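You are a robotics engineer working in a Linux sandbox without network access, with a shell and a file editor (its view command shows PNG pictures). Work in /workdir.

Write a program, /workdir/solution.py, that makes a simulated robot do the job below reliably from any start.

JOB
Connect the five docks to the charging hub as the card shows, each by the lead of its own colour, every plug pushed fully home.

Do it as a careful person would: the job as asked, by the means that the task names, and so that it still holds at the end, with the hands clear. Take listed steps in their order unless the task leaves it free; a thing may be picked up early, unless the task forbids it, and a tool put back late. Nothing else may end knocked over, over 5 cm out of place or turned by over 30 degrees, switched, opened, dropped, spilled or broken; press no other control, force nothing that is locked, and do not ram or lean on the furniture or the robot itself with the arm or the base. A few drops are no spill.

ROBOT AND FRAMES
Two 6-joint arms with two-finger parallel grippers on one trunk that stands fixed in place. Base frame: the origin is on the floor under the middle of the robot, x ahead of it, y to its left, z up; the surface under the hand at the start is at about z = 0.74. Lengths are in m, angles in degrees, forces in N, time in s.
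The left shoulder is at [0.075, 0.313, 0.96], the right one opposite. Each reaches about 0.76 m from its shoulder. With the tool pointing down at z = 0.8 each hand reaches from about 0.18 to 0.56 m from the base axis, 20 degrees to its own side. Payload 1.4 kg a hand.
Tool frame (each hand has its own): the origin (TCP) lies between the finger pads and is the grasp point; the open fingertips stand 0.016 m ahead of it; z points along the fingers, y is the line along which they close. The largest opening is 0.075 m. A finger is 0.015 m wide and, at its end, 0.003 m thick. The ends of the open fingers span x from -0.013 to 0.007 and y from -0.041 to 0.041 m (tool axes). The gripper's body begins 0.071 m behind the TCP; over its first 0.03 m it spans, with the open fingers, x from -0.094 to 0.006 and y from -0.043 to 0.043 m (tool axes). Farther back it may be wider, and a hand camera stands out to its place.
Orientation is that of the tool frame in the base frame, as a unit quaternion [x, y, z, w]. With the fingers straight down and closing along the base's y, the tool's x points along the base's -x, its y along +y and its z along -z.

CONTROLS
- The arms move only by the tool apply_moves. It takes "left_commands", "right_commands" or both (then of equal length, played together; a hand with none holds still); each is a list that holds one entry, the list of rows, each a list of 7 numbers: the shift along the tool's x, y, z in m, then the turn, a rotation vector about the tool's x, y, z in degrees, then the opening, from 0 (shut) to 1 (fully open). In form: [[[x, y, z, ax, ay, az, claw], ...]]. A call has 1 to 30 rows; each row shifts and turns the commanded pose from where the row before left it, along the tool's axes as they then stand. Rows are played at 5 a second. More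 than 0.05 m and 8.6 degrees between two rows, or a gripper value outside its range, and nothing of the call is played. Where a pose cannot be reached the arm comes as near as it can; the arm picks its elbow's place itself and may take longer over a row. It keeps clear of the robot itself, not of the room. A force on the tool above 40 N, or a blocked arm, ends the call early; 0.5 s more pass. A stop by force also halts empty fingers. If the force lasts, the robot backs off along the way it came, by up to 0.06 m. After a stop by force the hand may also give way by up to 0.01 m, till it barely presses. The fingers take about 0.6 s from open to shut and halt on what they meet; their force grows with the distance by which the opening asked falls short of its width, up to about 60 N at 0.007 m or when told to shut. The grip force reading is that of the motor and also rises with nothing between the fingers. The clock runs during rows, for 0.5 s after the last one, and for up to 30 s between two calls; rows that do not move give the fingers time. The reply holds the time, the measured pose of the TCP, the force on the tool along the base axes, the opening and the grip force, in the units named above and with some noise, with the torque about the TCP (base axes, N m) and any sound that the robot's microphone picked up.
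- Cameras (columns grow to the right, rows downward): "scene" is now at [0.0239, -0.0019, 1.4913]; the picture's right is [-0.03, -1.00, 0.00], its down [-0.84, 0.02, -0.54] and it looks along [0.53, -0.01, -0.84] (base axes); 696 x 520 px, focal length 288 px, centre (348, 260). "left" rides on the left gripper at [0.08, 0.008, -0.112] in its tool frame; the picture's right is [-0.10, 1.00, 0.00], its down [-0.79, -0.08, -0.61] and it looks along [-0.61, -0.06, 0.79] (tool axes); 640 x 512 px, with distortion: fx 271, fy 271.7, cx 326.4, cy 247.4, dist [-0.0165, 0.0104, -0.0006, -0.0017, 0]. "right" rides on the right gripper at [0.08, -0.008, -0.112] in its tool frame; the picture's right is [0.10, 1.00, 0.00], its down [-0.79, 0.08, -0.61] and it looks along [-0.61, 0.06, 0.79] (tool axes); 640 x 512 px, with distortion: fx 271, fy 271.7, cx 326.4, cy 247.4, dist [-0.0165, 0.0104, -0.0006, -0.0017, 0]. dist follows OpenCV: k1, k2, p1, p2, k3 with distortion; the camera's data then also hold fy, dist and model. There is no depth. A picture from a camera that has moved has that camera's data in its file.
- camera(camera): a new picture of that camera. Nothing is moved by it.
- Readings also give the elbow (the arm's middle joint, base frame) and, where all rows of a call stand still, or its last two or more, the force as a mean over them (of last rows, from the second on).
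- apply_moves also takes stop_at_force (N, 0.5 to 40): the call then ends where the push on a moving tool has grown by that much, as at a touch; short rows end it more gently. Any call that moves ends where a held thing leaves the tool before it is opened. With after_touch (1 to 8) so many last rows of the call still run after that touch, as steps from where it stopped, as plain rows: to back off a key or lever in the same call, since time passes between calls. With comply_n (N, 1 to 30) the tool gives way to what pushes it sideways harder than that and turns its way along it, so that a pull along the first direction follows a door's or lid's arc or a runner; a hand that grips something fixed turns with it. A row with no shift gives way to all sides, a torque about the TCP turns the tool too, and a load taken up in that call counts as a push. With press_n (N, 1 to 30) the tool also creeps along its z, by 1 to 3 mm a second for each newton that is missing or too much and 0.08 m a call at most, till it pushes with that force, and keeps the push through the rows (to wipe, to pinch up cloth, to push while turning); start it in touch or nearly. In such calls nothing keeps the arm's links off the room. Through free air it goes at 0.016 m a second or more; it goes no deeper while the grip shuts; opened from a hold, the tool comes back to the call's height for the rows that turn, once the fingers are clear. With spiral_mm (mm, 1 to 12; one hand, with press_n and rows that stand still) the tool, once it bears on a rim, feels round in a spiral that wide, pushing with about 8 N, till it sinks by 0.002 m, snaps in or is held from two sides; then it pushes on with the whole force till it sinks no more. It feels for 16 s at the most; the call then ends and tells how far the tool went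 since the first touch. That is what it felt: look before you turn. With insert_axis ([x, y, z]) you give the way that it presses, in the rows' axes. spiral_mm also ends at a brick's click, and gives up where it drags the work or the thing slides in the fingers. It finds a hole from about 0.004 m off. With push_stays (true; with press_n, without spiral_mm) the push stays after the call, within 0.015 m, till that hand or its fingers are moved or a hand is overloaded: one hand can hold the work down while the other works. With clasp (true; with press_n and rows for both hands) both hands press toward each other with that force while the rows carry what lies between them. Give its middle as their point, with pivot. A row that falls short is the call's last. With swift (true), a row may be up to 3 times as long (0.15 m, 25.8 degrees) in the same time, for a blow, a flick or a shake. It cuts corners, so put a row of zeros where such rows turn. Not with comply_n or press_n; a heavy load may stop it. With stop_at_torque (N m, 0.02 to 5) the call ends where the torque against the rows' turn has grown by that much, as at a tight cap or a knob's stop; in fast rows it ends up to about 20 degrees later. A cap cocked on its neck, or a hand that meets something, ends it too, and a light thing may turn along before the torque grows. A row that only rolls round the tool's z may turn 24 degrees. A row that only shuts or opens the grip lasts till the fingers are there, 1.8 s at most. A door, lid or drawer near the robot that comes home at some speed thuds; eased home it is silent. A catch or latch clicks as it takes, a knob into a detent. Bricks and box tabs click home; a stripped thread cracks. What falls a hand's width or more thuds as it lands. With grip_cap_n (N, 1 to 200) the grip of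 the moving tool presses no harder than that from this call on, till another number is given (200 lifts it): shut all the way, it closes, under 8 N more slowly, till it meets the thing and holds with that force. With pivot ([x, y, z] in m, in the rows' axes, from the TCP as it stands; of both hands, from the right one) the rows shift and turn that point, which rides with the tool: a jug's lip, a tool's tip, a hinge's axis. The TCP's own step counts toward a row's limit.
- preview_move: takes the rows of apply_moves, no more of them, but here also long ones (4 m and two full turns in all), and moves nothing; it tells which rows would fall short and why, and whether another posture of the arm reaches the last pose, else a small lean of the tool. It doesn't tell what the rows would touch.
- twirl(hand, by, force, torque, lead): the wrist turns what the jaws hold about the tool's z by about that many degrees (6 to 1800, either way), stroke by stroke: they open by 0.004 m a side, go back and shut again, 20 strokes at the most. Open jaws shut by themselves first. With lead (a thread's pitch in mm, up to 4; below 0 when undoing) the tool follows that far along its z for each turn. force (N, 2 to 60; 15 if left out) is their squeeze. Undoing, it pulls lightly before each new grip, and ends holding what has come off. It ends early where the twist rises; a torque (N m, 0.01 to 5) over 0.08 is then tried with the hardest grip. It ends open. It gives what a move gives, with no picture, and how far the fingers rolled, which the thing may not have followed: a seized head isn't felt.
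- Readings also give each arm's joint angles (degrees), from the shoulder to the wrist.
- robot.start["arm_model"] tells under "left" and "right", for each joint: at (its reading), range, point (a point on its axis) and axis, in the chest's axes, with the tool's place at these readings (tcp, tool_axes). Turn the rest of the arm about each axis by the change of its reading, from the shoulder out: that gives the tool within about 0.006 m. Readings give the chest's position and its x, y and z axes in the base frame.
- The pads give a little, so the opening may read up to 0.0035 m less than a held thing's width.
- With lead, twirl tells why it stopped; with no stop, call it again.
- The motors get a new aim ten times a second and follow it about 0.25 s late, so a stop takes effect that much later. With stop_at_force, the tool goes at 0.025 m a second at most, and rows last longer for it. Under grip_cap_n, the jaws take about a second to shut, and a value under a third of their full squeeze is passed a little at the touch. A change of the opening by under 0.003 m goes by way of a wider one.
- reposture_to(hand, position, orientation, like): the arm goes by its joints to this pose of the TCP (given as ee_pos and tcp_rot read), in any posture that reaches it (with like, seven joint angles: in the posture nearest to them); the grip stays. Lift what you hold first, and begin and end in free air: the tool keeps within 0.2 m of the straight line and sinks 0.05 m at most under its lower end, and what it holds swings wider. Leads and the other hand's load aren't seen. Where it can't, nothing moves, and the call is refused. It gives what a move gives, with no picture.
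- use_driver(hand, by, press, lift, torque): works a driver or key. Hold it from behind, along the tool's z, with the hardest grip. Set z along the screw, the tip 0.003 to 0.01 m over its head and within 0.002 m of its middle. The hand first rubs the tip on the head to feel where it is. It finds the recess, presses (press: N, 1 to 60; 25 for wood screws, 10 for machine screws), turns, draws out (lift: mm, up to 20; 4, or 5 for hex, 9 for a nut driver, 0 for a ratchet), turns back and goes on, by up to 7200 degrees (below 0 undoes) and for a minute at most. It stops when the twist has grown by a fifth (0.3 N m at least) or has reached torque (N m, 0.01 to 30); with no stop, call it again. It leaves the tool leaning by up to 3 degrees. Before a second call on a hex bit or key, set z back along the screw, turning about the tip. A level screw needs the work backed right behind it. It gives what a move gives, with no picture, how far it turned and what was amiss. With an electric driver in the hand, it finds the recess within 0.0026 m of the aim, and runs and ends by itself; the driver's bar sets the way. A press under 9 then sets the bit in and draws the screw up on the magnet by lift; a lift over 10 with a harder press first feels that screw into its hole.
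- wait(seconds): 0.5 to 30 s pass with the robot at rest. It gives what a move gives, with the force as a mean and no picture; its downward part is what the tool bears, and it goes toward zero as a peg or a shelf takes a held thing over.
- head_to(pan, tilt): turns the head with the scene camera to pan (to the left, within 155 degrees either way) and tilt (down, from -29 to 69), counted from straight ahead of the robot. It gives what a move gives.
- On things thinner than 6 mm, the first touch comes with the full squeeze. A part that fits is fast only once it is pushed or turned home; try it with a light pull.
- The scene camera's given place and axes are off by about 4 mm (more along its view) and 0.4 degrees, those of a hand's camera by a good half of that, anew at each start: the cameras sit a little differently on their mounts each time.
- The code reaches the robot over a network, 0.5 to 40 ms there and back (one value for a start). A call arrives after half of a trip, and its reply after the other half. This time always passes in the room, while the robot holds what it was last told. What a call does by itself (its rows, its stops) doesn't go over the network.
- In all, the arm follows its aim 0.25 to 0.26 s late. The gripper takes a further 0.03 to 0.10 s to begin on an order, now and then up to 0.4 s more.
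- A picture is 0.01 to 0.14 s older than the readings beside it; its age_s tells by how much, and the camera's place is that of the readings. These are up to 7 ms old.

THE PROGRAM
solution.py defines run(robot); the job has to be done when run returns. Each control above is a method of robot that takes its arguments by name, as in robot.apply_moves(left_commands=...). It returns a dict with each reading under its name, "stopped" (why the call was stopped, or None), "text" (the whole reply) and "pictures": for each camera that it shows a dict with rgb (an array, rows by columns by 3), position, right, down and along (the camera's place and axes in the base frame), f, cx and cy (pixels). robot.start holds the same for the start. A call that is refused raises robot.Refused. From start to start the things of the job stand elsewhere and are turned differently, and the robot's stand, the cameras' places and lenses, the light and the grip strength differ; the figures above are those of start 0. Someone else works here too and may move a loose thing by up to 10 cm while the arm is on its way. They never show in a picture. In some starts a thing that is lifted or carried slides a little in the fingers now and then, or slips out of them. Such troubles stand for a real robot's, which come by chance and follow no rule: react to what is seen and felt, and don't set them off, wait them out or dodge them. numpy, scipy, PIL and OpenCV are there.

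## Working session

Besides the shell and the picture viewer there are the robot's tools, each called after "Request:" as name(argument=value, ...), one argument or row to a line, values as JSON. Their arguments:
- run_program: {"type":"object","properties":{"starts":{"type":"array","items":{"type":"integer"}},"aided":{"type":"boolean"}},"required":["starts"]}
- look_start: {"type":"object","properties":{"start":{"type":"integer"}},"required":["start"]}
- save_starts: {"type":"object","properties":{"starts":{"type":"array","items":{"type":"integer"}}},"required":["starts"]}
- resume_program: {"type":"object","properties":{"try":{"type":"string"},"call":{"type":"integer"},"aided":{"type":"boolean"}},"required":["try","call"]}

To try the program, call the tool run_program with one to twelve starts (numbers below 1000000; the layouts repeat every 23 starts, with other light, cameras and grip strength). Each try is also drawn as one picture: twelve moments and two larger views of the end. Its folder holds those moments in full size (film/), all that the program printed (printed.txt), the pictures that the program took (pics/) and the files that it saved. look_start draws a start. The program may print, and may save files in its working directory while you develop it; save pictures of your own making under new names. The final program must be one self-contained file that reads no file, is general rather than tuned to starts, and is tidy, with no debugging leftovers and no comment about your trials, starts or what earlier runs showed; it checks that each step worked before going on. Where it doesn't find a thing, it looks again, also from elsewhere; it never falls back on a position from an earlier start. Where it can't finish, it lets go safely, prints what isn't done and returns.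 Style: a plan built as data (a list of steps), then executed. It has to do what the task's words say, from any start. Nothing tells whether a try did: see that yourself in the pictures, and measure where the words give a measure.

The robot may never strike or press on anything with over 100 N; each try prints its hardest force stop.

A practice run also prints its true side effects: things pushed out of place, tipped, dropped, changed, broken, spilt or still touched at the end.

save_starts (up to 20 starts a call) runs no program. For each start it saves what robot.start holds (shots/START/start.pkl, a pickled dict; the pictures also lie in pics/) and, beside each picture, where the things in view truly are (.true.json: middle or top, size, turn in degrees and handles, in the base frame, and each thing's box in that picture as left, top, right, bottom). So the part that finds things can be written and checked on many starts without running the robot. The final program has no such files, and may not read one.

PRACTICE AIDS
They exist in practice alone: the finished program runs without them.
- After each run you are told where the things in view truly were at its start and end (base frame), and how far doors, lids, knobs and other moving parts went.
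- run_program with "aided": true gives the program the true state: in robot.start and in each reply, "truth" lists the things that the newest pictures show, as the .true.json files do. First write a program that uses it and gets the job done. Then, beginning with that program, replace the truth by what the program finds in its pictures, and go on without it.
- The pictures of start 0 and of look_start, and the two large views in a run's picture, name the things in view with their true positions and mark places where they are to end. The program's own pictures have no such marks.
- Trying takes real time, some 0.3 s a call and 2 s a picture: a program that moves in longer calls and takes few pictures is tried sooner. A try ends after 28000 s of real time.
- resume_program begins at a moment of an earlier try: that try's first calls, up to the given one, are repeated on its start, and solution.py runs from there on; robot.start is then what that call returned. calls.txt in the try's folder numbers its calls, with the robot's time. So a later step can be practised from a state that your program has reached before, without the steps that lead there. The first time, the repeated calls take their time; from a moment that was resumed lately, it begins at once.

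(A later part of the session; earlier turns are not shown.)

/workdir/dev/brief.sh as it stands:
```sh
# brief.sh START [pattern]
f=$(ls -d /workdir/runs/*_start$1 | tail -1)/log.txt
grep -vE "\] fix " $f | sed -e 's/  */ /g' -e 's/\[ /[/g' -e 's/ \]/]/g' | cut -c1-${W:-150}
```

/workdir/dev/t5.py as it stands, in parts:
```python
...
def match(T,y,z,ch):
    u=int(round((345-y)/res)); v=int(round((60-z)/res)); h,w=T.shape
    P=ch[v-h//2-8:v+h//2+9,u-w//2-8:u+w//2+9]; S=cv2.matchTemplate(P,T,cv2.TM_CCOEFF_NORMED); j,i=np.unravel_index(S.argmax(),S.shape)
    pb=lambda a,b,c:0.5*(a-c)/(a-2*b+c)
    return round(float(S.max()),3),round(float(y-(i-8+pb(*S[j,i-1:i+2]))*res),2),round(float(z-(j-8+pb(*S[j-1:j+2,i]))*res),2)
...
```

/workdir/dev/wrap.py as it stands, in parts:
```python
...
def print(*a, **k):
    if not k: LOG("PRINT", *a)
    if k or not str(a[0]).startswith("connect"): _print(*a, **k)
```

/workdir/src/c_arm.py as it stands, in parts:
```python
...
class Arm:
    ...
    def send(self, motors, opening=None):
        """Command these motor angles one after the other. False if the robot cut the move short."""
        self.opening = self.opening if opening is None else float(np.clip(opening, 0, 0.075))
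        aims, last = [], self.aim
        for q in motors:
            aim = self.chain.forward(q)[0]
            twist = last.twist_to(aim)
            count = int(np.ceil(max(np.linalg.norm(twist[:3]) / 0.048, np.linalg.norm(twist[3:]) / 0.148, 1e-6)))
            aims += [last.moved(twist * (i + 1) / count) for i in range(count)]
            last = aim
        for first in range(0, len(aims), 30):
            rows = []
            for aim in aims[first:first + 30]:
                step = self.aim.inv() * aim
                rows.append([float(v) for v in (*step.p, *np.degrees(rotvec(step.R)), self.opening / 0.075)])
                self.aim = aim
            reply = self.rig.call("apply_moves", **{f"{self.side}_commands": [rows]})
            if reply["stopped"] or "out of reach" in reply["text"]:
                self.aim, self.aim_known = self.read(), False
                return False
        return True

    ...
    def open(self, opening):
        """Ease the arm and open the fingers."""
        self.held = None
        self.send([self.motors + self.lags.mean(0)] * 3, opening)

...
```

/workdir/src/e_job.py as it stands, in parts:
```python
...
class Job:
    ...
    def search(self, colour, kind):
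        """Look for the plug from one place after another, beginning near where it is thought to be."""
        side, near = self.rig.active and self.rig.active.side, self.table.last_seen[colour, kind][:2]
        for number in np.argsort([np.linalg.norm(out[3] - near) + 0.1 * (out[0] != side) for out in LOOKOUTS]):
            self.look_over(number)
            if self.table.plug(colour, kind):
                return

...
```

Request:
run_program(
  starts=[138,139,140,141,142,143,144,145,146,147,148,149],
)

```text
start 138: the program ran to its end; ended at 581 s after 323 calls; force stops 0; side effects: none; picture: runs/013_start138/film.png
truly, at the start (base frame, m): blue charging lead middle [0.569, 0.474, 0.742]; blue hub plug middle [0.534, 0.367, 0.746], turned -176.0 degrees; blue dock plug middle [0.618, 0.374, 0.746], turned -176.0 degrees; red charging lead middle [0.706, 0.411, 0.742]; red hub plug middle [0.686, 0.301, 0.746], turned -168.0 degrees; red dock plug middle [0.768, 0.319, 0.746], turned -168.0 degrees; yellow charging lead middle [0.383, 0.367, 0.742]; yellow hub plug middle [0.337, 0.265, 0.746], turned 178.0 degrees; yellow dock plug middle [0.421, 0.261, 0.746], turned 178.0 degrees; green charging lead middle [0.426, -0.4, 0.742]; green hub plug middle [0.343, -0.323, 0.746], turned 25.0 degrees; green dock plug middle [0.419, -0.287, 0.746], turned 25.0 degrees; orange charging lead middle [0.597, -0.426, 0.742]; orange hub plug middle [0.535, -0.332, 0.746], turned 11.0 degrees; cordless flashlight middle [0.559, -0.162, 0.854], turned -90.0 degrees; cordless wine opener middle [0.559, -0.242, 0.875], turned -90.0 degrees
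truly, at the end (base frame, m): blue charging lead middle [0.377, 0.149, 0.75]; blue hub plug middle [0.47, 0.013, 0.77], turned -93.0 degrees; blue dock plug middle [0.469, 0.282, 0.77], turned -90.0 degrees; red charging lead middle [0.352, 0.163, 0.752]; red hub plug middle [0.47, 0.044, 0.77], turned -92.0 degrees; red dock plug middle [0.469, 0.202, 0.77], turned -90.0 degrees; yellow charging lead middle [0.365, 0.036, 0.747]; yellow hub plug middle [0.47, -0.052, 0.77], turned -90.0 degrees; yellow dock plug middle [0.471, 0.122, 0.77], turned -89.0 degrees; green charging lead middle [0.376, -0.146, 0.748]; green hub plug middle [0.47, -0.084, 0.769], turned -89.0 degrees; green dock plug middle [0.471, -0.242, 0.77], turned -90.0 degrees; orange charging lead middle [0.362, -0.127, 0.753]; orange hub plug middle [0.47, -0.02, 0.77], turned -89.0 degrees; orange dock plug middle [0.469, -0.162, 0.77], turned -90.0 degrees; cordless salt mill middle [0.559, 0.282, 0.862], turned -90.0 degrees
Not connected: nothing

start 139: the program ran to its end; ended at 479 s after 257 calls; force stops 0; side effects: none; picture: runs/013_start139/film.png
truly, at the start (base frame, m): blue charging lead middle [0.413, 0.331, 0.743]; blue hub plug middle [0.363, 0.23, 0.746], turned 175.0 degrees; blue dock plug middle [0.447, 0.224, 0.746], turned 175.0 degrees; red charging lead middle [0.635, 0.433, 0.742]; yellow charging lead middle [0.366, 0.325, 0.742]; yellow hub plug middle [0.319, 0.222, 0.746], turned 178.0 degrees; yellow dock plug middle [0.403, 0.224, 0.746], turned 171.0 degrees; green charging lead middle [0.444, -0.52, 0.742]; green hub plug middle [0.396, -0.418, 0.746], turned 3.0 degrees; green dock plug middle [0.48, -0.413, 0.746], turned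 3.0 degrees; orange charging lead middle [0.607, -0.445, 0.742]; orange hub plug middle [0.632, -0.336, 0.746], turned -35.0 degrees; orange dock plug middle [0.7, -0.385, 0.746], turned -35.0 degrees; cordless pepper mill middle [0.559, 0.152, 0.862], turned -90.0 degrees; cordless salt mill middle [0.559, 0.232, 0.862], turned -90.0 degrees; cordless milk whisk middle [0.559, 0.072, 0.872], turned -90.0 degrees
truly, at the end (base frame, m): blue charging lead middle [0.378, 0.054, 0.752]; blue hub plug middle [0.47, -0.037, 0.77], turned -92.0 degrees; blue dock plug middle [0.469, 0.232, 0.77], turned -90.0 degrees; red charging lead middle [0.367, 0.099, 0.749]; red hub plug middle [0.47, -0.006, 0.77], turned -90.0 degrees; red dock plug middle [0.469, 0.152, 0.77], turned -90.0 degrees; yellow charging lead middle [0.398, -0.047, 0.75]; yellow hub plug middle [0.47, -0.102, 0.77], turned -90.0 degrees; yellow dock plug middle [0.471, 0.072, 0.77], turned -90.0 degrees; green charging lead middle [0.369, -0.204, 0.748]; green hub plug middle [0.47, -0.134, 0.769], turned -90.0 degrees; green dock plug middle [0.471, -0.292, 0.77], turned -90.0 degrees; orange charging lead middle [0.369, -0.179, 0.75]; orange hub plug middle [0.47, -0.07, 0.77], turned -89.0 degrees; orange dock plug middle [0.469, -0.212, 0.77], turned -90.0 degrees; cordless wine opener middle [0.559, -0.292, 0.875], turned -90.0 degrees
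Not connected: nothing

start 140: the program ran to its end; ended at 1104 s after 555 calls; force stops 2, the hardest at 40 N; side effects: red charge lead b is still touched; picture: runs/013_start140/film.png
truly, at the start (base frame, m): blue charging lead middle [0.551, 0.352, 0.742]; blue hub plug middle [0.506, 0.249, 0.746], turned 178.0 degrees; blue dock plug middle [0.59, 0.248, 0.746], turned 178.0 degrees; red charging lead middle [0.754, 0.26, 0.742]; red hub plug middle [0.704, 0.159, 0.746], turned 176.0 degrees; yellow charging lead middle [0.415, 0.387, 0.742]; yellow hub plug middle [0.385, 0.279, 0.746], turned -174.0 degrees; yellow dock plug middle [0.468, 0.289, 0.746], turned -174.0 degrees; green charging lead middle [0.461, -0.502, 0.742]; green hub plug middle [0.385, -0.419, 0.746], turned 20.0 degrees; green dock plug middle [0.464, -0.39, 0.746], turned 20.0 degrees; orange charging lead middle [0.662, -0.578, 0.742]; orange hub plug middle [0.583, -0.498, 0.746], turned 23.0 degrees; orange dock plug middle [0.661, -0.467, 0.746], turned 23.0 degrees; cordless milk whisk middle [0.609, 0.022, 0.872], turned -90.0 degrees; cordless wine opener middle [0.609, -0.342, 0.875], turned -90.0 degrees
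truly, at the end (base frame, m): blue charging lead middle [0.417, 0.07, 0.751]; blue hub plug middle [0.52, -0.088, 0.77], turned -90.0 degrees; blue dock plug middle [0.422, 0.172, 0.747], turned 111.0 degrees; red charging lead middle [0.402, 0.102, 0.753]; red hub plug middle [0.52, -0.056, 0.77], turned 89.0 degrees; red dock plug middle [0.442, 0.104, 0.782], turned -89.0 degrees; yellow charging lead middle [0.417, -0.068, 0.747]; yellow hub plug middle [0.52, -0.152, 0.77], turned -90.0 degrees; yellow dock plug middle [0.521, 0.022, 0.77], turned -90.0 degrees; green charging lead middle [0.421, -0.262, 0.748]; green hub plug middle [0.52, -0.185, 0.77], turned -87.0 degrees; green dock plug middle [0.52, -0.342, 0.77], turned -91.0 degrees; orange charging lead middle [0.419, -0.215, 0.751]; orange hub plug middle [0.52, -0.121, 0.77], turned -87.0 degrees; orange dock plug middle [0.519, -0.262, 0.77], turned -90.0 degrees; cordless pepper mill middle [0.609, 0.102, 0.862], turned -90.0 degrees
CAPPED

start 141: the program ran to its end; ended at 441 s after 223 calls; force stops 0; side effects: none; picture: runs/013_start141/film.png
truly, at the start (base frame, m): blue charging lead middle [0.515, 0.425, 0.742]; blue hub plug middle [0.448, 0.335, 0.746], turned 165.0 degrees; blue dock plug middle [0.53, 0.315, 0.746], turned 165.0 degrees; red charging lead middle [0.664, 0.389, 0.742]; red hub plug middle [0.593, 0.302, 0.746], turned 163.0 degrees; red dock plug middle [0.674, 0.279, 0.746], turned 163.0 degrees; yellow charging lead middle [0.346, 0.42, 0.742]; yellow hub plug middle [0.308, 0.314, 0.746], turned -178.0 degrees; yellow dock plug middle [0.392, 0.317, 0.746], turned -178.0 degrees; green charging lead middle [0.332, -0.489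, 0.742]; green hub plug middle [0.333, -0.377, 0.746], turned -23.0 degrees; green dock plug middle [0.411, -0.409, 0.746], turned -23.0 degrees; orange charging lead middle [0.536, -0.497, 0.742]; orange hub plug middle [0.549, -0.386, 0.746], turned -29.0 degrees; orange dock plug middle [0.622, -0.427, 0.746], turned -29.0 degrees; cordless flashlight middle [0.559, -0.212, 0.854], turned -90.0 degrees
truly, at the end (base frame, m): blue charging lead middle [0.377, 0.095, 0.751]; blue hub plug middle [0.47, -0.038, 0.77], turned -91.0 degrees; blue dock plug middle [0.469, 0.232, 0.77], turned -89.0 degrees; red charging lead middle [0.351, 0.11, 0.753]; red hub plug middle [0.47, -0.006, 0.77], turned -91.0 degrees; red dock plug middle [0.469, 0.152, 0.77], turned -89.0 degrees; yellow charging lead middle [0.365, -0.016, 0.747]; yellow hub plug middle [0.47, -0.102, 0.77], turned -91.0 degrees; yellow dock plug middle [0.47, 0.072, 0.77], turned -89.0 degrees; green charging lead middle [0.371, -0.208, 0.749]; green hub plug middle [0.47, -0.134, 0.77], turned -90.0 degrees; green dock plug middle [0.471, -0.292, 0.77], turned -91.0 degrees; orange charging lead middle [0.371, -0.173, 0.75]; orange hub plug middle [0.47, -0.07, 0.77], turned -89.0 degrees; orange dock plug middle [0.469, -0.212, 0.77], turned -89.0 degrees; cordless wine opener middle [0.559, -0.292, 0.875], turned -90.0 degrees
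Not connected: nothing

start 142: the program ran to its end; ended at 1103 s after 590 calls; force stops 3, the hardest at 40 N; side effects: none; picture: runs/013_start142/film.png
truly, at the start (base frame, m): blue charging lead middle [0.401, 0.316, 0.746]; blue hub plug middle [0.333, 0.194, 0.746], turned -158.0 degrees; blue dock plug middle [0.41, 0.227, 0.746], turned -158.0 degrees; red charging lead middle [0.72, 0.4, 0.742]; red hub plug middle [0.695, 0.291, 0.746], turned -171.0 degrees; red dock plug middle [0.778, 0.306, 0.746], turned -171.0 degrees; yellow charging lead middle [0.392, 0.361, 0.742]; yellow hub plug middle [0.367, 0.252, 0.746], turned -171.0 degrees; yellow dock plug middle [0.45, 0.265, 0.746], turned -171.0 degrees; green charging lead middle [0.421, -0.483, 0.742]; green hub plug middle [0.361, -0.388, 0.746], turned 10.0 degrees; green dock plug middle [0.444, -0.373, 0.746], turned 10.0 degrees; orange charging lead middle [0.579, -0.509, 0.742]; orange hub plug middle [0.549, -0.401, 0.746], turned -6.0 degrees; orange dock plug middle [0.633, -0.411, 0.746], turned -6.0 degrees; cordless flashlight middle [0.559, -0.212, 0.854], turned -90.0 degrees
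truly, at the end (base frame, m): blue charging lead middle [0.352, 0.108, 0.747]; blue hub plug middle [0.392, -0.011, 0.746], turned -36.0 degrees; blue dock plug middle [0.469, 0.232, 0.77], turned -89.0 degrees; red charging lead middle [0.322, 0.094, 0.75]; red hub plug middle [0.47, -0.006, 0.77], turned -89.0 degrees; red dock plug middle [0.391, 0.154, 0.753], turned -91.0 degrees; yellow charging lead middle [0.366, 0.022, 0.749]; yellow hub plug middle [0.47, -0.102, 0.77], turned -90.0 degrees; yellow dock plug middle [0.471, 0.072, 0.77], turned -90.0 degrees; green charging lead middle [0.369, -0.212, 0.748]; green hub plug middle [0.47, -0.135, 0.77], turned -87.0 degrees; green dock plug middle [0.471, -0.292, 0.77], turned -90.0 degrees; orange charging lead middle [0.441, -0.25, 0.747]; orange hub plug middle [0.47, -0.071, 0.77], turned -88.0 degrees; orange dock plug middle [0.618, -0.406, 0.746], turned -107.0 degrees; cordless wine opener middle [0.559, -0.292, 0.875], turned -90.0 degrees
CAPPED

start 143: the program ran to its end; ended at 907 s after 475 calls; force stops 1, the hardest at 40 N; side effects: none; picture: runs/013_start143/film.png
truly, at the start (base frame, m): blue charging lead middle [0.515, 0.452, 0.742]; blue hub plug middle [0.449, 0.361, 0.746], turned 166.0 degrees; blue dock plug middle [0.53, 0.342, 0.746], turned 166.0 degrees; red charging lead middle [0.747, 0.365, 0.742]; red dock plug middle [0.781, 0.259, 0.746], turned 176.0 degrees; yellow charging lead middle [0.382, 0.26, 0.742]; yellow hub plug middle [0.32, 0.167, 0.746], turned 168.0 degrees; yellow dock plug middle [0.402, 0.149, 0.746], turned 168.0 degrees; green charging lead middle [0.476, -0.457, 0.742]; green hub plug middle [0.386, -0.386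, 0.746], turned 31.0 degrees; green dock plug middle [0.461, -0.347, 0.746], turned 31.0 degrees; orange charging lead middle [0.558, -0.528, 0.744]; orange hub plug middle [0.552, -0.417, 0.746], turned -10.0 degrees; orange dock plug middle [0.628, -0.449, 0.746], turned -26.0 degrees; cordless pepper mill middle [0.559, 0.152, 0.862], turned -90.0 degrees; cordless salt mill middle [0.559, 0.232, 0.862], turned -90.0 degrees
truly, at the end (base frame, m): blue charging lead middle [0.384, 0.107, 0.75]; blue hub plug middle [0.47, -0.038, 0.77], turned -90.0 degrees; blue dock plug middle [0.469, 0.232, 0.77], turned -89.0 degrees; red charging lead middle [0.368, 0.092, 0.749]; red hub plug middle [0.47, -0.006, 0.77], turned -90.0 degrees; red dock plug middle [0.469, 0.152, 0.77], turned -91.0 degrees; yellow charging lead middle [0.365, -0.014, 0.748]; yellow hub plug middle [0.47, -0.102, 0.77], turned -91.0 degrees; yellow dock plug middle [0.471, 0.072, 0.77], turned -89.0 degrees; green charging lead middle [0.378, -0.269, 0.749]; green hub plug middle [0.469, -0.135, 0.77], turned -85.0 degrees; green dock plug middle [0.471, -0.292, 0.77], turned -90.0 degrees; orange charging lead middle [0.362, -0.182, 0.751]; orange hub plug middle [0.47, -0.07, 0.77], turned -89.0 degrees; orange dock plug middle [0.469, -0.212, 0.77], turned -90.0 degrees; cordless wine opener middle [0.559, -0.292, 0.875], turned -90.0 degrees
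Not connected: nothing

start 144: the program ran to its end; ended at 560 s after 312 calls; force stops 0; side effects: none; picture: runs/013_start144/film.png
truly, at the start (base frame, m): blue charging lead middle [0.478, 0.449, 0.742]; blue hub plug middle [0.441, 0.343, 0.746], turned -177.0 degrees; blue dock plug middle [0.525, 0.348, 0.746], turned -177.0 degrees; red charging lead middle [0.613, 0.453, 0.742]; red hub plug middle [0.594, 0.343, 0.746], turned -168.0 degrees; red dock plug middle [0.676, 0.362, 0.746], turned -168.0 degrees; yellow charging lead middle [0.35, 0.382, 0.742]; yellow hub plug middle [0.328, 0.272, 0.746], turned -169.0 degrees; yellow dock plug middle [0.41, 0.288, 0.746], turned -169.0 degrees; green charging lead middle [0.345, -0.403, 0.742]; green hub plug middle [0.357, -0.292, 0.746], turned -28.0 degrees; green dock plug middle [0.431, -0.331, 0.746], turned -28.0 degrees; orange charging lead middle [0.452, -0.502, 0.742]; orange hub plug middle [0.448, -0.39, 0.746], turned -20.0 degrees; orange dock plug middle [0.527, -0.419, 0.746], turned -20.0 degrees; cordless flashlight middle [0.559, -0.212, 0.854], turned -90.0 degrees
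truly, at the end (base frame, m): blue charging lead middle [0.395, 0.087, 0.749]; blue hub plug middle [0.47, -0.038, 0.77], turned -92.0 degrees; blue dock plug middle [0.469, 0.231, 0.77], turned -89.0 degrees; red charging lead middle [0.37, 0.1, 0.75]; red hub plug middle [0.47, -0.006, 0.77], turned -91.0 degrees; red dock plug middle [0.469, 0.152, 0.77], turned -90.0 degrees; yellow charging lead middle [0.366, -0.018, 0.748]; yellow hub plug middle [0.47, -0.102, 0.77], turned -91.0 degrees; yellow dock plug middle [0.471, 0.072, 0.77], turned -90.0 degrees; green charging lead middle [0.369, -0.205, 0.749]; green hub plug middle [0.47, -0.135, 0.77], turned -88.0 degrees; green dock plug middle [0.471, -0.292, 0.77], turned -91.0 degrees; orange charging lead middle [0.37, -0.169, 0.75]; orange hub plug middle [0.47, -0.071, 0.77], turned -88.0 degrees; orange dock plug middle [0.469, -0.212, 0.77], turned -90.0 degrees; cordless salt mill middle [0.559, 0.232, 0.862], turned -90.0 degrees
Not connected: nothing

start 145: the program ran to its end; ended at 497 s after 263 calls; force stops 1, the hardest at 40 N; side effects: none; picture: runs/013_start145/film.png
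truly, at the start (base frame, m): blue charging lead middle [0.429, 0.458, 0.742]; blue hub plug middle [0.447, 0.347, 0.746], turned -149.0 degrees; blue dock plug middle [0.518, 0.391, 0.746], turned -149.0 degrees; red charging lead middle [0.616, 0.41, 0.742]; red hub plug middle [0.56, 0.313, 0.746], turned 172.0 degrees; red dock plug middle [0.643, 0.303, 0.746], turned 172.0 degrees; yellow charging lead middle [0.327, 0.327, 0.742]; yellow hub plug middle [0.313, 0.215, 0.746], turned -165.0 degrees; yellow dock plug middle [0.394, 0.237, 0.746], turned -165.0 degrees; green charging lead middle [0.412, -0.435, 0.743]; green hub plug middle [0.343, -0.315, 0.746], turned 24.0 degrees; green dock plug middle [0.42, -0.281, 0.746], turned 24.0 degrees; orange charging lead middle [0.511, -0.494, 0.742]; orange hub plug middle [0.461, -0.393, 0.746], turned 4.0 degrees; orange dock plug middle [0.545, -0.388, 0.746], turned 5.0 degrees; cordless flashlight middle [0.559, -0.212, 0.854], turned -90.0 degrees
truly, at the end (base frame, m): blue charging lead middle [0.386, 0.093, 0.75]; blue hub plug middle [0.47, -0.038, 0.77], turned -91.0 degrees; blue dock plug middle [0.469, 0.231, 0.77], turned -88.0 degrees; red charging lead middle [0.363, 0.1, 0.752]; red hub plug middle [0.47, -0.006, 0.77], turned -88.0 degrees; red dock plug middle [0.469, 0.152, 0.77], turned -91.0 degrees; yellow charging lead middle [0.366, -0.019, 0.748]; yellow hub plug middle [0.47, -0.102, 0.77], turned -90.0 degrees; yellow dock plug middle [0.471, 0.072, 0.77], turned -89.0 degrees; green charging lead middle [0.32, -0.222, 0.741]; green hub plug middle [0.47, -0.134, 0.77], turned -89.0 degrees; green dock plug middle [0.471, -0.292, 0.77], turned -90.0 degrees; orange charging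 lead middle [0.365, -0.142, 0.75]; orange hub plug middle [0.47, -0.07, 0.77], turned -90.0 degrees; orange dock plug middle [0.469, -0.212, 0.77], turned -90.0 degrees; cordless wine opener middle [0.559, -0.292, 0.875], turned -90.0 degrees
Not connected: nothing

start 146: the program ran to its end; ended at 682 s after 382 calls; force stops 0; side effects: none; picture: runs/013_start146/film.png
truly, at the start (base frame, m): blue charging lead middle [0.353, 0.318, 0.742]; blue hub plug middle [0.334, 0.207, 0.746], turned -168.0 degrees; blue dock plug middle [0.415, 0.226, 0.746], turned -168.0 degrees; red charging lead middle [0.675, 0.437, 0.742]; red hub plug middle [0.647, 0.328, 0.746], turned -172.0 degrees; red dock plug middle [0.73, 0.341, 0.746], turned -172.0 degrees; yellow charging lead middle [0.426, 0.414, 0.743]; yellow hub plug middle [0.385, 0.309, 0.746], turned -180.0 degrees; yellow dock plug middle [0.469, 0.31, 0.746], turned -179.0 degrees; green charging lead middle [0.361, -0.44, 0.742]; green hub plug middle [0.353, -0.328, 0.746], turned -18.0 degrees; green dock plug middle [0.433, -0.353, 0.746], turned -18.0 degrees; orange charging lead middle [0.684, -0.364, 0.742]; orange hub plug middle [0.673, -0.252, 0.746], turned -16.0 degrees; orange dock plug middle [0.753, -0.277, 0.746], turned -16.0 degrees; cordless flashlight middle [0.559, -0.212, 0.854], turned -90.0 degrees
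truly, at the end (base frame, m): blue charging lead middle [0.386, 0.107, 0.747]; blue hub plug middle [0.47, -0.038, 0.77], turned -92.0 degrees; blue dock plug middle [0.469, 0.232, 0.77], turned -90.0 degrees; red charging lead middle [0.365, 0.094, 0.749]; red hub plug middle [0.47, -0.006, 0.77], turned -90.0 degrees; red dock plug middle [0.469, 0.152, 0.77], turned -90.0 degrees; yellow charging lead middle [0.377, -0.011, 0.755]; yellow hub plug middle [0.47, -0.102, 0.77], turned -91.0 degrees; yellow dock plug middle [0.471, 0.072, 0.77], turned -90.0 degrees; green charging lead middle [0.374, -0.197, 0.748]; green hub plug middle [0.47, -0.134, 0.77], turned -90.0 degrees; green dock plug middle [0.471, -0.292, 0.77], turned -91.0 degrees; orange charging lead middle [0.367, -0.161, 0.751]; orange hub plug middle [0.47, -0.07, 0.77], turned -89.0 degrees; orange dock plug middle [0.469, -0.212, 0.77], turned -92.0 degrees; cordless wine opener middle [0.559, -0.292, 0.875], turned -90.0 degrees
Not connected: nothing

start 147: the program ran to its end; ended at 625 s after 367 calls; force stops 1, the hardest at 40 N; side effects: none; picture: runs/013_start147/film.png
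truly, at the start (base frame, m): blue charging lead middle [0.494, 0.364, 0.742]; blue hub plug middle [0.447, 0.262, 0.746], turned 178.0 degrees; blue dock plug middle [0.531, 0.259, 0.746], turned 178.0 degrees; red charging lead middle [0.621, 0.401, 0.742]; red hub plug middle [0.613, 0.289, 0.746], turned -162.0 degrees; red dock plug middle [0.692, 0.316, 0.746], turned -162.0 degrees; yellow charging lead middle [0.379, 0.326, 0.742]; yellow hub plug middle [0.317, 0.233, 0.746], turned 168.0 degrees; yellow dock plug middle [0.399, 0.215, 0.746], turned 168.0 degrees; green charging lead middle [0.305, -0.433, 0.742]; green hub plug middle [0.337, -0.325, 0.746], turned -38.0 degrees; green dock plug middle [0.403, -0.377, 0.746], turned -38.0 degrees; orange charging lead middle [0.599, -0.55, 0.742]; orange hub plug middle [0.568, -0.442, 0.746], turned -6.0 degrees; orange dock plug middle [0.651, -0.451, 0.746], turned -6.0 degrees; cordless wine opener middle [0.559, -0.342, 0.875], turned -90.0 degrees
truly, at the end (base frame, m): blue charging lead middle [0.382, 0.033, 0.749]; blue hub plug middle [0.47, -0.088, 0.77], turned -91.0 degrees; blue dock plug middle [0.469, 0.182, 0.77], turned -89.0 degrees; red charging lead middle [0.371, 0.057, 0.75]; red hub plug middle [0.47, -0.056, 0.77], turned -91.0 degrees; red dock plug middle [0.469, 0.102, 0.77], turned -91.0 degrees; yellow charging lead middle [0.37, -0.072, 0.748]; yellow hub plug middle [0.47, -0.152, 0.77], turned -91.0 degrees; yellow dock plug middle [0.471, 0.022, 0.77], turned -90.0 degrees; green charging lead middle [0.374, -0.244, 0.748]; green hub plug middle [0.47, -0.184, 0.77], turned -89.0 degrees; green dock plug middle [0.47, -0.342, 0.77], turned -91.0 degrees; orange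 charging lead middle [0.37, -0.212, 0.75]; orange hub plug middle [0.47, -0.12, 0.77], turned -90.0 degrees; orange dock plug middle [0.469, -0.262, 0.769], turned -90.0 degrees; cordless wine opener middle [0.559, -0.342, 0.875], turned -90.0 degrees
Not connected: nothing

start 148: the program ran to its end; ended at 1105 s after 486 calls; force stops 0; side effects: red charge lead is still touched; picture: runs/013_start148/film.png
truly, at the start (base frame, m): blue charging lead middle [0.434, 0.321, 0.744]; blue hub plug middle [0.363, 0.21, 0.746], turned -174.0 degrees; blue dock plug middle [0.446, 0.22, 0.746], turned -174.0 degrees; red charging lead middle [0.699, 0.454, 0.742]; red hub plug middle [0.642, 0.357, 0.746], turned 172.0 degrees; red dock plug middle [0.726, 0.346, 0.746], turned 172.0 degrees; yellow charging lead middle [0.38, 0.403, 0.742]; yellow hub plug middle [0.357, 0.293, 0.746], turned -170.0 degrees; yellow dock plug middle [0.44, 0.308, 0.746], turned -170.0 degrees; green charging lead middle [0.483, -0.504, 0.742]; green hub plug middle [0.39, -0.441, 0.746], turned 34.0 degrees; green dock plug middle [0.46, -0.394, 0.746], turned 34.0 degrees; orange charging lead middle [0.601, -0.487, 0.742]; orange hub plug middle [0.522, -0.408, 0.746], turned 23.0 degrees; orange dock plug middle [0.599, -0.376, 0.746], turned 23.0 degrees; cordless wine opener middle [0.559, -0.292, 0.875], turned -90.0 degrees
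truly, at the end (base frame, m): blue charging lead middle [0.377, 0.154, 0.749]; blue hub plug middle [0.47, -0.038, 0.77], turned -90.0 degrees; blue dock plug middle [0.469, 0.232, 0.77], turned -89.0 degrees; red charging lead middle [0.386, 0.331, 0.754]; red hub plug middle [0.294, 0.344, 0.746], turned 161.0 degrees; red dock plug middle [0.488, 0.292, 0.746], turned -154.0 degrees; yellow charging lead middle [0.364, -0.003, 0.753]; yellow hub plug middle [0.47, -0.102, 0.77], turned -91.0 degrees; yellow dock plug middle [0.471, 0.072, 0.77], turned -89.0 degrees; green charging lead middle [0.372, -0.211, 0.748]; green hub plug middle [0.47, -0.134, 0.77], turned -90.0 degrees; green dock plug middle [0.471, -0.292, 0.77], turned -91.0 degrees; orange charging lead middle [0.372, -0.158, 0.751]; orange hub plug middle [0.47, -0.07, 0.77], turned -90.0 degrees; orange dock plug middle [0.469, -0.212, 0.77], turned -91.0 degrees; cordless salt mill middle [0.559, 0.232, 0.862], turned -90.0 degrees
CAPPED

start 149: the program ran to its end; ended at 564 s after 315 calls; force stops 0; side effects: none; picture: runs/013_start149/film.png
truly, at the start (base frame, m): blue charging lead middle [0.408, 0.335, 0.742]; blue hub plug middle [0.371, 0.229, 0.746], turned -178.0 degrees; blue dock plug middle [0.455, 0.234, 0.746], turned -178.0 degrees; red charging lead middle [0.634, 0.368, 0.742]; red hub plug middle [0.593, 0.264, 0.746], turned -179.0 degrees; red dock plug middle [0.677, 0.266, 0.746], turned -179.0 degrees; yellow charging lead middle [0.332, 0.317, 0.734]; yellow hub plug middle [0.325, 0.189, 0.746], turned 178.0 degrees; yellow dock plug middle [0.409, 0.186, 0.746], turned 178.0 degrees; green charging lead middle [0.436, -0.395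, 0.742]; green hub plug middle [0.341, -0.335, 0.746], turned 36.0 degrees; green dock plug middle [0.409, -0.285, 0.746], turned 36.0 degrees; orange charging lead middle [0.558, -0.578, 0.742]; orange hub plug middle [0.511, -0.476, 0.746], turned 3.0 degrees; orange dock plug middle [0.595, -0.473, 0.746], turned 3.0 degrees; cordless flashlight middle [0.559, -0.262, 0.854], turned -90.0 degrees
truly, at the end (base frame, m): blue charging lead middle [0.365, 0.041, 0.749]; blue hub plug middle [0.47, -0.088, 0.77], turned -92.0 degrees; blue dock plug middle [0.469, 0.182, 0.77], turned -90.0 degrees; red charging lead middle [0.369, 0.05, 0.751]; red hub plug middle [0.47, -0.056, 0.77], turned -91.0 degrees; red dock plug middle [0.469, 0.102, 0.77], turned -90.0 degrees; yellow charging lead middle [0.337, -0.127, 0.75]; yellow hub plug middle [0.47, -0.152, 0.77], turned -90.0 degrees; yellow dock plug middle [0.471, 0.022, 0.77], turned -90.0 degrees; green charging lead middle [0.37, -0.264, 0.749]; green hub plug middle [0.47, -0.184, 0.77], turned -88.0 degrees; green dock plug middle [0.471, -0.342, 0.77], turned -91.0 degrees; orange charging lead middle [0.369, -0.214, 0.753]; orange hub plug middle [0.47, -0.12, 0.77], turned -90.0 degrees; orange dock plug middle [0.469, -0.262, 0.77], turned -90.0 degrees; cordless wine opener middle [0.559, -0.342, 0.875], turned -90.0 degrees
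Not connected: nothing
```

```bash
cd /workdir; cat > dev/story.py <<'E'
# story.py START... : compact story of a run
import sys,glob,re
for s in sys.argv[1:]:
    f=sorted(glob.glob(f'/workdir/runs/*_start{s}'))[-1]+'/log.txt'; out=[]
    for l in open(f):
        m=re.match(r'\[(\d+) (\d+)\]\s+(.*)',l)
        if not m: continue
        c,t,x=m.groups(); w=x.split()
        if w[0]=='HOLD': out.append(f'\n {c}@{t} {w[1][0]}{w[2][0]} {w[3]} {w[4][0].upper()} c{w[6]}')
        elif w[0]=='push': out.append('p'+w[1])
        elif w[0]=='SEATED': out.append('OK')
        elif w[0]=='PRINT': out.append('<'+x[6:].split(': ',1)[-1][:60]+'>')
        elif w[0]=='!!': out.append(f'!!{c}'+x[2:60].replace('apply_moves',''))
        elif w[0]=='heard:' and 'snap' not in x: out.append(f'[{c} '+x[7:40]+']')
        elif w[0] in('pinched','dragged'): out.append(w[0][0]+w[2])
        elif w[0]=='seen': out.append('s'+w[1])
        elif w[0] in('EMPTY','PRESS'): out.append(x[:30])
    txt=' '.join(out)
    txt=re.sub(r'\n \d+@\d+ (\w\w) insert (\w) c[\d.]+ p15 OK',r' \1+',txt)
    print('==',s,txt)
E
python dev/story.py 138 139 140 141 142 143 144 145 146 147 148 149
```

```text
== 138 s4 s3 s1 s0 
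 21@63 yh insert L c0.1 p15 p15 p15 OK s0  yd+ 
 73@147 bh insert L c0.2 p15 p15 OK s1 
 104@202 bd insert L c2.9 <it sits badly in the fingers> s0  bd+ s1 
 148@276 rh drag L c5.5 p3.10 d3.10 s0 
 160@303 rh insert L c2.0 p15 p15 p15 p15 p15 OK s1 
 215@386 rd insert L c2.3 p15 p15 OK  gh+ s3  gd+  oh+ s4  od+ <nothing>
== 139 s4 s3 s1 s0 
 21@56 yh insert L c0.1 p15 p20 p25 p15 p20 p25 OK s0  yd+  bh+ s0  bd+  rh+ s1 
 133@264 rd drag L c4.1 !!136  stopped in row 3 (left hand): the held thing  p2.30 d2.30 s0 s1  rd+  gh+ s3  gd+  oh+ s4  od+ <nothing>
== 140 s4 s3 s1 s0 
 21@59 yh shift L c3.0  yh+ s0  yd+ 
 66@152 bh insert L c0.4 p15 p15 p15 OK s1 
 101@215 bd drag L c3.9 !!104  stopped in row 1 (left hand): the held thing  p2.60 !!105  stopped in row 4 (left hand): the held thing  <the left arm stopped short: stopped in row 4 (left hand): th> s0 s1 
 114@237 bd drag L c4.0 !!117  stopped in row 3 (left hand): the force on th p2.00 <the fingers missed the cable> s1 
 130@271 bd drag L c5.0 p2.50 d1.80 s0 s1 [142 thud] 
 145@306 bd shift L c4.4 
 164@348 bd drag L c5.2 p1.30 <the fingers missed the cable> 
 171@363 bd drag L c3.9 p2.90 d2.90 
 180@380 rh drag L c5.2 p1.50 <the fingers missed the cable> 
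 189@396 rh drag L c5.4 p1.20 <the fingers missed the cable> 
 198@412 rh drag L c5.6 p2.20 d2.20 s0 s1 
 211@437 rh drag L c5.6 p2.00 <the fingers missed the cable> 
 220@449 rh drag L c7.5 !!224  stopped in row 2 (left hand): the held thing  p3.00 d3.00 s0 
 232@475 rh insert L c0.0 p15 p15 p20 OK s1 <the left arm finds no clear way to [0.17 0.34 0.05]> <the left arm finds no clear way to [0.17 0.34 0.05]> <the left arm finds no clear way to [0.17 0.34 0.05]> <the left arm finds no clear way to [0.17 0.34 0.05]> <the left arm finds no clear way to [0.17 0.34 0.05]> <the left arm finds no clear way to [0.17 0.34 0.05]>  gh+ s3  gd+ 
 308@603 oh drag R c4.3 !!311  stopped in row 1 (right hand): the held thing p2.20 d2.20 s3 
 319@628 oh shift R c3.0 
 331@654 oh insert R c1.4 p15 p15 OK s4  od+ 
 379@741 bd drag L c4.1 p3.10 d2.80 s0 s2 s2 
 398@790 bd shift L c4.2 [405 pop] 
 410@812 bd insert L c1.2 <the fingers are 11.2 mm apart, which is not its width> s0 
 421@834 bd insert L c2.1 <the fingers are 11.2 mm apart, which is not its width> s0 
 432@857 bd insert L c2.7 <the fingers are 10.8 mm apart, which is not its width> s0 
 453@910 bd insert L c3.6 <the fingers are 11.4 mm apart, which is not its width> EMPTY ('red', 'hub') s5 
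 472@949 rh drag L c4.1 !!475  stopped in row 3 (left hand): the held thing  p3.30 !!476  stopped in row 5 (left hand): the held thing  <the left arm stopped short: stopped in row 5 (left hand): th> !!477 reposture_to stopped (left hand): the held thing left the s2 s0 s5 s1 s3 s4 
 497@1000 rh insert L c1.1 !!506  stopped in row 3 (left hand): the force on th p15 p15 p20 OK s1 
 536@1066 rd drag L c4.2 !!539  stopped in row 1 (left hand): the held thing  p2.30 d2.40 s0 
 549@1091 rd insert L c0.5 <CAPPED>
== 141 s4 s3 s1 s0 
 21@62 yh insert L c0.1 p15 p15 OK s0  yd+  bh+ s1 
 77@176 bd insert L c3.0 <it sits badly in the fingers> s1  bd+  rh+ s1  rd+  gh+ s3  gd+  oh+ s4  od+ <nothing>
== 142 s4 s3 s1 s0  bh+ s0 
 44@95 bd drag L c4.0 p3.30 d3.20 [52 pop] s0 
 55@119 bd insert L c0.4 <the fingers are 17.0 mm apart, which is not its width> s2 
 66@142 bd insert L c0.3 <the fingers are 17.0 mm apart, which is not its width> s2 
 77@164 bd insert L c1.8 !!80  stopped in row 1 (left hand): the force on th <the fingers are 16.7 mm apart, which is not its width> s2 
 89@187 bd insert L c2.0 <the fingers are 17.1 mm apart, which is not its width> s2 
 100@210 bd insert L c0.3 !!102  stopped in row 3 (left hand): the force on th p15 OK EMPTY ('blue', 'hub') 
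 123@250 yh insert L c0.0 p15 p15 p15 OK s0 
 172@325 yd drag L c4.8 p5.40 !!176  stopped in row 6 (left hand): the held thing  <the left arm stopped short: stopped in row 6 (left hand): th> s0 
 183@345 yd drag L c6.1 p3.60 d3.60 s0  yd+ 
 218@410 rh drag L c4.9 p1.80 <the fingers missed the cable> s1 
 237@454 rh drag L c6.6 p2.80 d3.20 s0  rh+ s1 
 266@513 rd insert L c0.5 <it is not seen in the fingers> s2 
 284@545 rd insert L c1.6 <it sits badly in the fingers> s2 
 300@574 rd insert L c3.9 p15 p20 !!313  stopped in row 15 (left hand): the arm was bl p25 p15 p20 !!327  stopped in row 15 (left hand): the arm was bl p25 p15 p20 !!341  stopped in row 15 (left hand): the arm was bl p25 p15 p20 !!353  stopped in row 15 (left hand): the arm was bl p25 p15 p20 !!361  stopped in row 15 (left hand): the arm was bl p25 <it did not go into its socket> s2 
 370@703 rd insert L c1.2 p15 p20 !!385  stopped in row 15 (left hand): the arm was bl p25 p15 p15 p20 !!411  stopped in row 15 (left hand): the arm was bl p25 p15 p20 !!425  stopped in row 15 (left hand): the arm was bl p25 p15 p20 p25 <it did not go into its socket> s2 
 452@844 rd insert L c3.4 p15 p20 !!467  stopped in row 15 (left hand): the arm was bl p25 p15 p20 p25 p15 p20 p25 p15 p15 p20 p25 <it did not go into its socket> s2 
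 524@976 rd insert L c2.5 <it is not seen in the fingers> 
 537@1000 gh insert R c1.8 !!542  stopped in row 1 (right hand): the force on t p15 OK s3 s4 s5  gd+  oh+ <CAPPED>
== 143 s4 s3 s1 s0 
 21@59 yh insert L c0.1 p15 p20 OK s2  yd+  bh+ s1  bd+ 
 100@206 rh drag L c5.1 p2.70 d2.70 s1 
 114@237 rh drag L c5.0 p1.90 <the fingers missed the cable> 
 124@250 rh drag L c7.1 p2.80 d2.80 s0 s1 
 145@297 rh drag L c6.3 p1.90 <the fingers missed the cable> 
 163@326 rh drag L c6.4 p1.40 <the fingers missed the cable> 
 175@344 rh drag L c5.9 p1.30 <the fingers missed the cable> 
 182@356 rd drag L c5.9 p2.60 d2.60 s0 s1 
 200@390 rd drag L c6.3 p1.90 <the fingers missed the cable> 
 214@409 rd drag L c6.1 p1.70 <the fingers missed the cable> 
 223@425 rd drag L c6.9 p1.70 <the fingers missed the cable> 
 234@446 rd drag L c7.6 !!237  stopped in row 4 (left hand): the force on th <the left arm stopped short: stopped in row 4 (left hand): th> 
 242@458 rd drag L c7.4 p1.00 <the fingers missed the cable> 
 250@477 gh shift R c2.9  gh+ s3 
 288@548 gd drag R c4.1 !!293  stopped in row 3 (right hand): the held thing p3.30 !!294  stopped in row 4 (right hand): the held thing <the right arm stopped short: stopped in row 4 (right hand): > s3 s4 
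 309@598 gd drag R c4.4 !!312  stopped in row 2 (right hand): the held thing p2.60 d2.60 s3 s4 s5 
 324@637 gd insert R c1.4 p15 p20 OK  oh+ s4  od+ 
 391@759 rh drag L c5.7 p1.70 <the fingers missed the cable> 
 405@777 rh drag L c6.5 p1.10 <the fingers missed the cable> 
 418@800 rh drag L c6.2 !!421  stopped in row 2 (left hand): the held thing  p2.40 d2.10 s1  rh+ s1  rd+ <nothing>
== 144 s4 s3 s1 s0 
 21@54 yh insert L c0.0 p15 p15 p15 p15 p15 p20 <it did not go into its socket> s5  yh+ s0 
 102@189 yd insert L c0.3 p15 p15 OK 
 127@234 bh insert L c0.0 p15 p15 p15 p15 p15 OK s1  bd+  rh+ s1  rd+  gh+ s3 
 243@439 gd insert R c0.3 p15 p15 p20 OK  oh+ s4  od+ <nothing>
== 145 s4 s3 s1 s0 
 21@66 yh insert L c0.3 !!24  stopped in row 1 (left hand): the force on th p15 p15 p15 p15 p15 OK s0  yd+  bh+ s1 
 102@209 bd insert L c0.3 p15 p15 OK 
 123@246 rh insert L c1.2 p15 p20 OK s1  rd+  gh+ s3 
 184@365 gd insert R c1.7 <it is not seen in the fingers> s3  gd+  oh+ s4  od+ <nothing>
== 146 s4 s3 s1 s0 
 21@57 bh insert L c0.0 p15 p15 p15 p15 p15 OK s0  bd+ s0 
 103@180 yh insert L c2.1 p15 <it sits badly in the fingers> s5  yh+ s0 s1 s2  yd+  rh+ s1 
 192@345 rd drag L c4.0 p3.20 d3.20 s0 
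 204@366 rd insert L c0.3 p15 p20 !!217  stopped in row 15 (left hand): the arm was bl p25 p15 p20 !!229  stopped in row 15 (left hand): the arm was bl p25 p15 OK 
 246@443 gh insert R c0.0 p15 p20 !!269  stopped in row 15 (right hand): the arm was b p25 p15 OK s3  gd+ 
 300@529 oh drag R c4.7 p2.20 d2.20 s3 s4 
 315@559 oh drag R c4.8 p3.10 d3.10 s3  oh+ s4 
 344@615 od insert R c2.9 p15 p15 p20 OK <nothing>
== 147 s4 s3 s1 s0 
 21@54 yh insert L c1.5 p15 p15 p15 OK s0  yd+ 
 83@154 bh insert L c0.1 p15 p15 p15 p15 p15 <it did not go into its socket> s2 
 149@252 bh insert L c0.2 p15 p15 OK s1 
 176@299 bd drag L c4.0 !!179  stopped in row 2 (left hand): the held thing  p3.10 d3.10 s0  bd+ 
 206@354 rh insert L c0.1 p15 p15 p15 p15 p15 OK s1  rd+ 
 279@474 gh insert R c0.0 !!283  stopped in row 3 (right hand): the force on t p15 OK s3  gd+  oh+ s4  od+ <nothing>
== 148 s4 s3 s1 s0  bh+ s0  bd+  yh+ s2  yd+ 
 93@191 rh drag L c4.8 p1.50 <the fingers missed the cable> 
 101@205 rh drag L c4.7 p2.10 d2.40 s0 s1 s2 s5 s3 s4 s0 
 137@294 rh insert L c0.9 <the fingers missed it> s1 <the left arm finds no clear way to [0.09 0.46 0.05]> <the left arm finds no clear way to [0.09 0.46 0.05]> <the left arm finds no clear way to [0.09 0.46 0.05]> 
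 146@315 rd insert L c1.9 <it sits badly in the fingers> s1 s1 
 165@356 rd drag L c5.4 !!169  stopped in row 2 (left hand): the held thing  p2.70 !!170  stopped in row 2 (left hand): the held thing  <the left arm stopped short: stopped in row 2 (left hand): th> s0 s1 <no grip on it was found> 
 197@432 rd drag L c6.0 !!201  stopped in row 2 (left hand): the held thing  p3.10 !!202  stopped in row 3 (left hand): the held thing  <the left arm stopped short: stopped in row 3 (left hand): th> s1 
 211@459 rd drag L c5.5 p2.80 d2.80 s0 <no grip on it was found> 
 236@530 gh shift R c3.0  gh+ s3 s4  gd+  oh+ s4 
 311@670 od insert R c3.6 <it is not seen in the fingers> s5  od+ 
 355@762 rh drag L c6.1 p2.80 d2.80 s0 s1 s2 s2 s2 s2 <no grip on it was found> s2 s5 s0 s3 s1 s4 
 422@948 rh drag L c4.5 !!426  stopped in row 3 (left hand): the held thing  p3.10 !!427  stopped in row 4 (left hand): the held thing  <the left arm stopped short: stopped in row 4 (left hand): th> s0 s1 s0 
 448@1011 rh drag L c6.8 !!451  stopped in row 3 (left hand): the held thing  p3.60 !!452  stopped in row 2 (left hand): the held thing  <the left arm stopped short: stopped in row 2 (left hand): th> s0 s1 s2 s5 s3 s4 s1 <no grip on it was found> <CAPPED>
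== 149 s4 s3 s1 s0 
 21@61 yh insert L c0.9 p15 p15 p15 p15 p15 OK s0  yd+ 
 87@167 bh insert L c0.0 p15 p15 p15 p15 p15 OK s0 s1 s2  bd+  rh+ s1  rd+ 
 205@368 gh shift R c3.1  gh+ s5 
 239@433 gd insert R c2.2 <it is not seen in the fingers> s3  gd+  oh+ s4  od+ <nothing>
```

```bash
cd /workdir; cat > dev/pp.py <<'E'
import sys,glob,re
import numpy as np
rows=[]
for f in sorted(glob.glob(f'/workdir/runs/{sys.argv[1]}_start*/log.txt')):
    s=f.split('start')[1].split('/')[0]; cur=None
    for l in open(f):
        m=re.match(r'\[(\d+) (\d+)\]\s+(.*)',l)
        if not m: continue
        c,t,x=m.groups(); w=x.split()
        num=lambda x:[float(v) for v in re.findall(r'-?\d+\.?\d*',x)]
        if w[0]=='HOLD': cur=dict(s=s,c=int(c),k=w[1][0]+w[2][0],arm=w[4][0].upper(),tilt=int(re.search(r'tilt (\d+)',x)[1]),tries=[],ok=False); rows.append(cur)
        elif w[0] in('close','close!') and cur: last=num(x)
        elif w[0]=='push' and cur:
            n=num(x)
            if n[0]==15: cur['tries'].append([last,n[1:4]])
            else: cur['tries'][-1][1]=n[1:4]
        elif w[0]=='SEATED': cur['ok']=True
N=np.array([(0, 1.2), (0, 2.5), (0, 0), (-1.5, 1.2), (1.5, 1.2)])
import collections
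S=collections.defaultdict(list)
for r in rows:
    if not r['tries']: continue
    txt=' '.join('(%.1f,%.1f>%.1f,%.1f)'%(*(np.array(a[1:])+N[i]),*(np.array(b[1:])+N[i])) for i,(a,b) in enumerate(r['tries']))
    if len(r['tries'])>1 or not r['ok']: print(r['s'],r['c'],r['k'],r['arm'],r['tilt'],txt,'OK' if r['ok'] else 'FAIL')
    if r['ok']:
        i=len(r['tries'])-1; a,b=r['tries'][-1]; S[r['k'],r['arm']].append([len(r['tries']),*(np.array(b[1:])+N[i])])
for k,v in sorted(S.items()): v=np.array(v); print(k,len(v),'first %d'%(v[:,0]==1).sum(),'seated y,z',v[:,1:].mean(0).round(1),v[:,1:].std(0).round(1))
E
python dev/pp.py 013
```

```text
138 21 yh L 25 (0.1,0.5>-2.5,-1.0) (-0.6,1.9>-1.5,0.4) (0.2,-0.9>0.1,0.6) OK
138 73 bh L 25 (0.5,0.2>-1.2,-0.1) (-0.3,2.1>0.2,1.6) OK
138 160 rh L 25 (0.9,0.6>-0.6,0.7) (1.4,2.8>-1.0,1.0) (1.0,-0.6>0.6,-2.7) (-0.9,1.2>-1.6,1.7) (1.3,1.3>1.2,1.5) OK
138 215 rd L 40 (1.1,1.3>0.9,-4.4) (-0.1,1.7>1.8,1.6) OK
139 21 yh L 25 (0.2,0.1>2.7,-3.6) (-0.4,3.0>0.4,0.8) OK
140 66 bh L 30 (0.7,1.2>-1.7,-2.8) (-0.4,2.5>-2.7,0.3) (0.2,-0.7>-1.0,0.2) OK
140 232 rh L 25 (0.4,0.4>-2.3,-3.9) (-0.3,1.2>-0.1,0.1) OK
140 331 oh R 25 (-0.4,0.7>-0.5,-0.2) (0.1,2.3>-0.7,0.8) OK
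140 497 rh L 25 (0.1,0.1>-1.1,-6.2) (-0.1,0.3>-0.6,0.5) OK
141 21 yh L 25 (0.6,0.5>-3.6,0.0) (0.5,1.4>0.3,1.4) OK
142 123 yh L 25 (1.2,-0.7>-2.8,1.1) (0.3,1.7>-3.3,0.6) (1.0,-0.4>-1.2,1.3) OK
142 300 rd L 30 (-0.1,0.8>1.8,0.9) (1.3,1.1>2.4,1.8) (0.9,1.1>2.2,-1.3) (-0.6,1.7>0.3,0.6) (2.6,1.5>3.1,0.5) FAIL
142 370 rd L 30 (0.4,0.8>1.6,1.8) (0.2,2.7>4.2,6.0) (2.1,-0.4>2.0,0.9) (-0.9,2.4>-0.2,2.6) (4.2,-0.4>1.6,1.4) FAIL
142 452 rd L 30 (0.7,1.1>-0.3,4.0) (-1.8,1.6>3.2,1.8) (-0.2,-0.8>-0.4,3.7) (-0.7,1.2>-6.0,4.0) (1.6,0.3>5.7,1.7) FAIL
144 21 yh L 25 (0.5,0.9>-3.5,-1.5) (0.8,3.0>-3.6,1.2) (-0.1,0.6>-2.1,-0.6) (-1.2,0.9>-3.2,-1.4) (2.5,2.5>-0.6,-0.2) FAIL
144 102 yd L 30 (-0.2,1.9>-0.2,0.6) (0.5,1.8>-0.4,0.2) OK
144 127 bh L 25 (-0.5,1.6>-2.5,0.1) (-0.5,1.5>-1.6,1.0) (-0.5,-0.1>-1.6,0.0) (-0.6,0.8>-3.0,-0.4) (1.6,1.3>0.4,0.9) OK
144 243 gd R 30 (1.0,1.3>-1.2,-0.2) (-0.3,1.5>0.7,-1.6) OK
145 21 yh L 30 (-0.3,-0.1>-3.2,-1.1) (0.6,2.3>-3.1,0.0) (-0.1,0.2>-3.8,-1.0) (-1.5,1.4>-4.2,-0.2) (0.7,1.3>1.1,0.8) OK
145 102 bd L 30 (-0.6,0.4>0.0,-2.9) (-0.7,1.9>-1.7,0.5) OK
146 21 bh L 25 (0.6,1.7>-1.3,0.5) (2.0,1.6>-1.2,1.4) (-0.2,-0.6>-2.4,-1.2) (-1.2,0.7>-3.1,0.4) (1.3,2.3>0.6,2.0) OK
146 103 yh L 25 (2.1,0.8>-1.1,-1.2) FAIL
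146 204 rd L 30 (-0.4,1.6>3.7,-1.3) (0.9,1.9>3.8,0.8) (2.2,1.0>-0.5,0.1) OK
146 246 gh R 25 (-1.5,0.1>-3.2,0.1) (0.9,2.7>0.5,0.2) OK
146 344 od R 40 (0.4,2.0>-0.3,-4.2) (0.2,1.8>0.3,0.7) OK
147 21 yh L 35 (1.9,0.3>-5.1,-0.1) (0.9,-0.5>-1.2,-2.8) (-0.6,-4.5>-0.1,1.4) OK
147 83 bh L 25 (0.8,2.3>-3.4,-0.6) (0.7,2.4>-1.8,1.6) (1.0,-0.2>-3.5,0.5) (-1.1,0.8>-5.6,-2.4) (2.0,0.3>-3.1,-1.2) FAIL
147 149 bh L 25 (0.5,0.2>-1.8,-0.4) (0.2,2.9>-0.2,1.4) OK
147 206 rh L 25 (0.5,0.3>-4.0,0.7) (-0.2,1.4>-2.6,1.2) (0.2,-0.6>-2.1,0.6) (-2.1,0.4>-3.4,0.4) (1.1,0.8>0.1,1.5) OK
149 21 yh L 40 (0.4,0.8>-4.1,-0.4) (-0.3,2.6>-2.7,1.5) (-0.4,0.9>-1.9,-0.9) (-1.0,0.6>-3.8,-0.6) (2.2,1.0>0.4,0.9) OK
149 87 bh L 25 (0.3,1.2>-1.8,-1.0) (-0.4,3.6>-1.9,0.7) (-0.1,-0.5>-2.0,0.2) (-2.2,1.6>-3.6,-0.7) (2.3,1.1>-0.4,0.9) OK
('bd', 'L') 11 first 10 seated y,z [0.1 0.2] [1.2 0.5]
('bh', 'L') 12 first 6 seated y,z [-0.1  0.9] [0.5 0.7]
('gd', 'R') 12 first 11 seated y,z [ 0.2 -0.3] [0.6 0.6]
('gh', 'R') 12 first 11 seated y,z [0.3 0.7] [0.8 0.8]
('od', 'R') 11 first 10 seated y,z [0.1 0.4] [1.1 0.6]
('oh', 'R') 12 first 11 seated y,z [0.3 0.6] [0.8 0.5]
('rd', 'L') 9 first 7 seated y,z [-0.1  0.3] [0.7 0.5]
('rh', 'L') 12 first 8 seated y,z [-0.3  0.8] [0.6 0.7]
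('yd', 'L') 12 first 11 seated y,z [-0.6 -0. ] [0.3 0.3]
('yh', 'L') 9 first 2 seated y,z [0.2 1. ] [0.6 0.3]
('yh', 'R') 3 first 3 seated y,z [0.1 0.2] [0.2 0.4]
```

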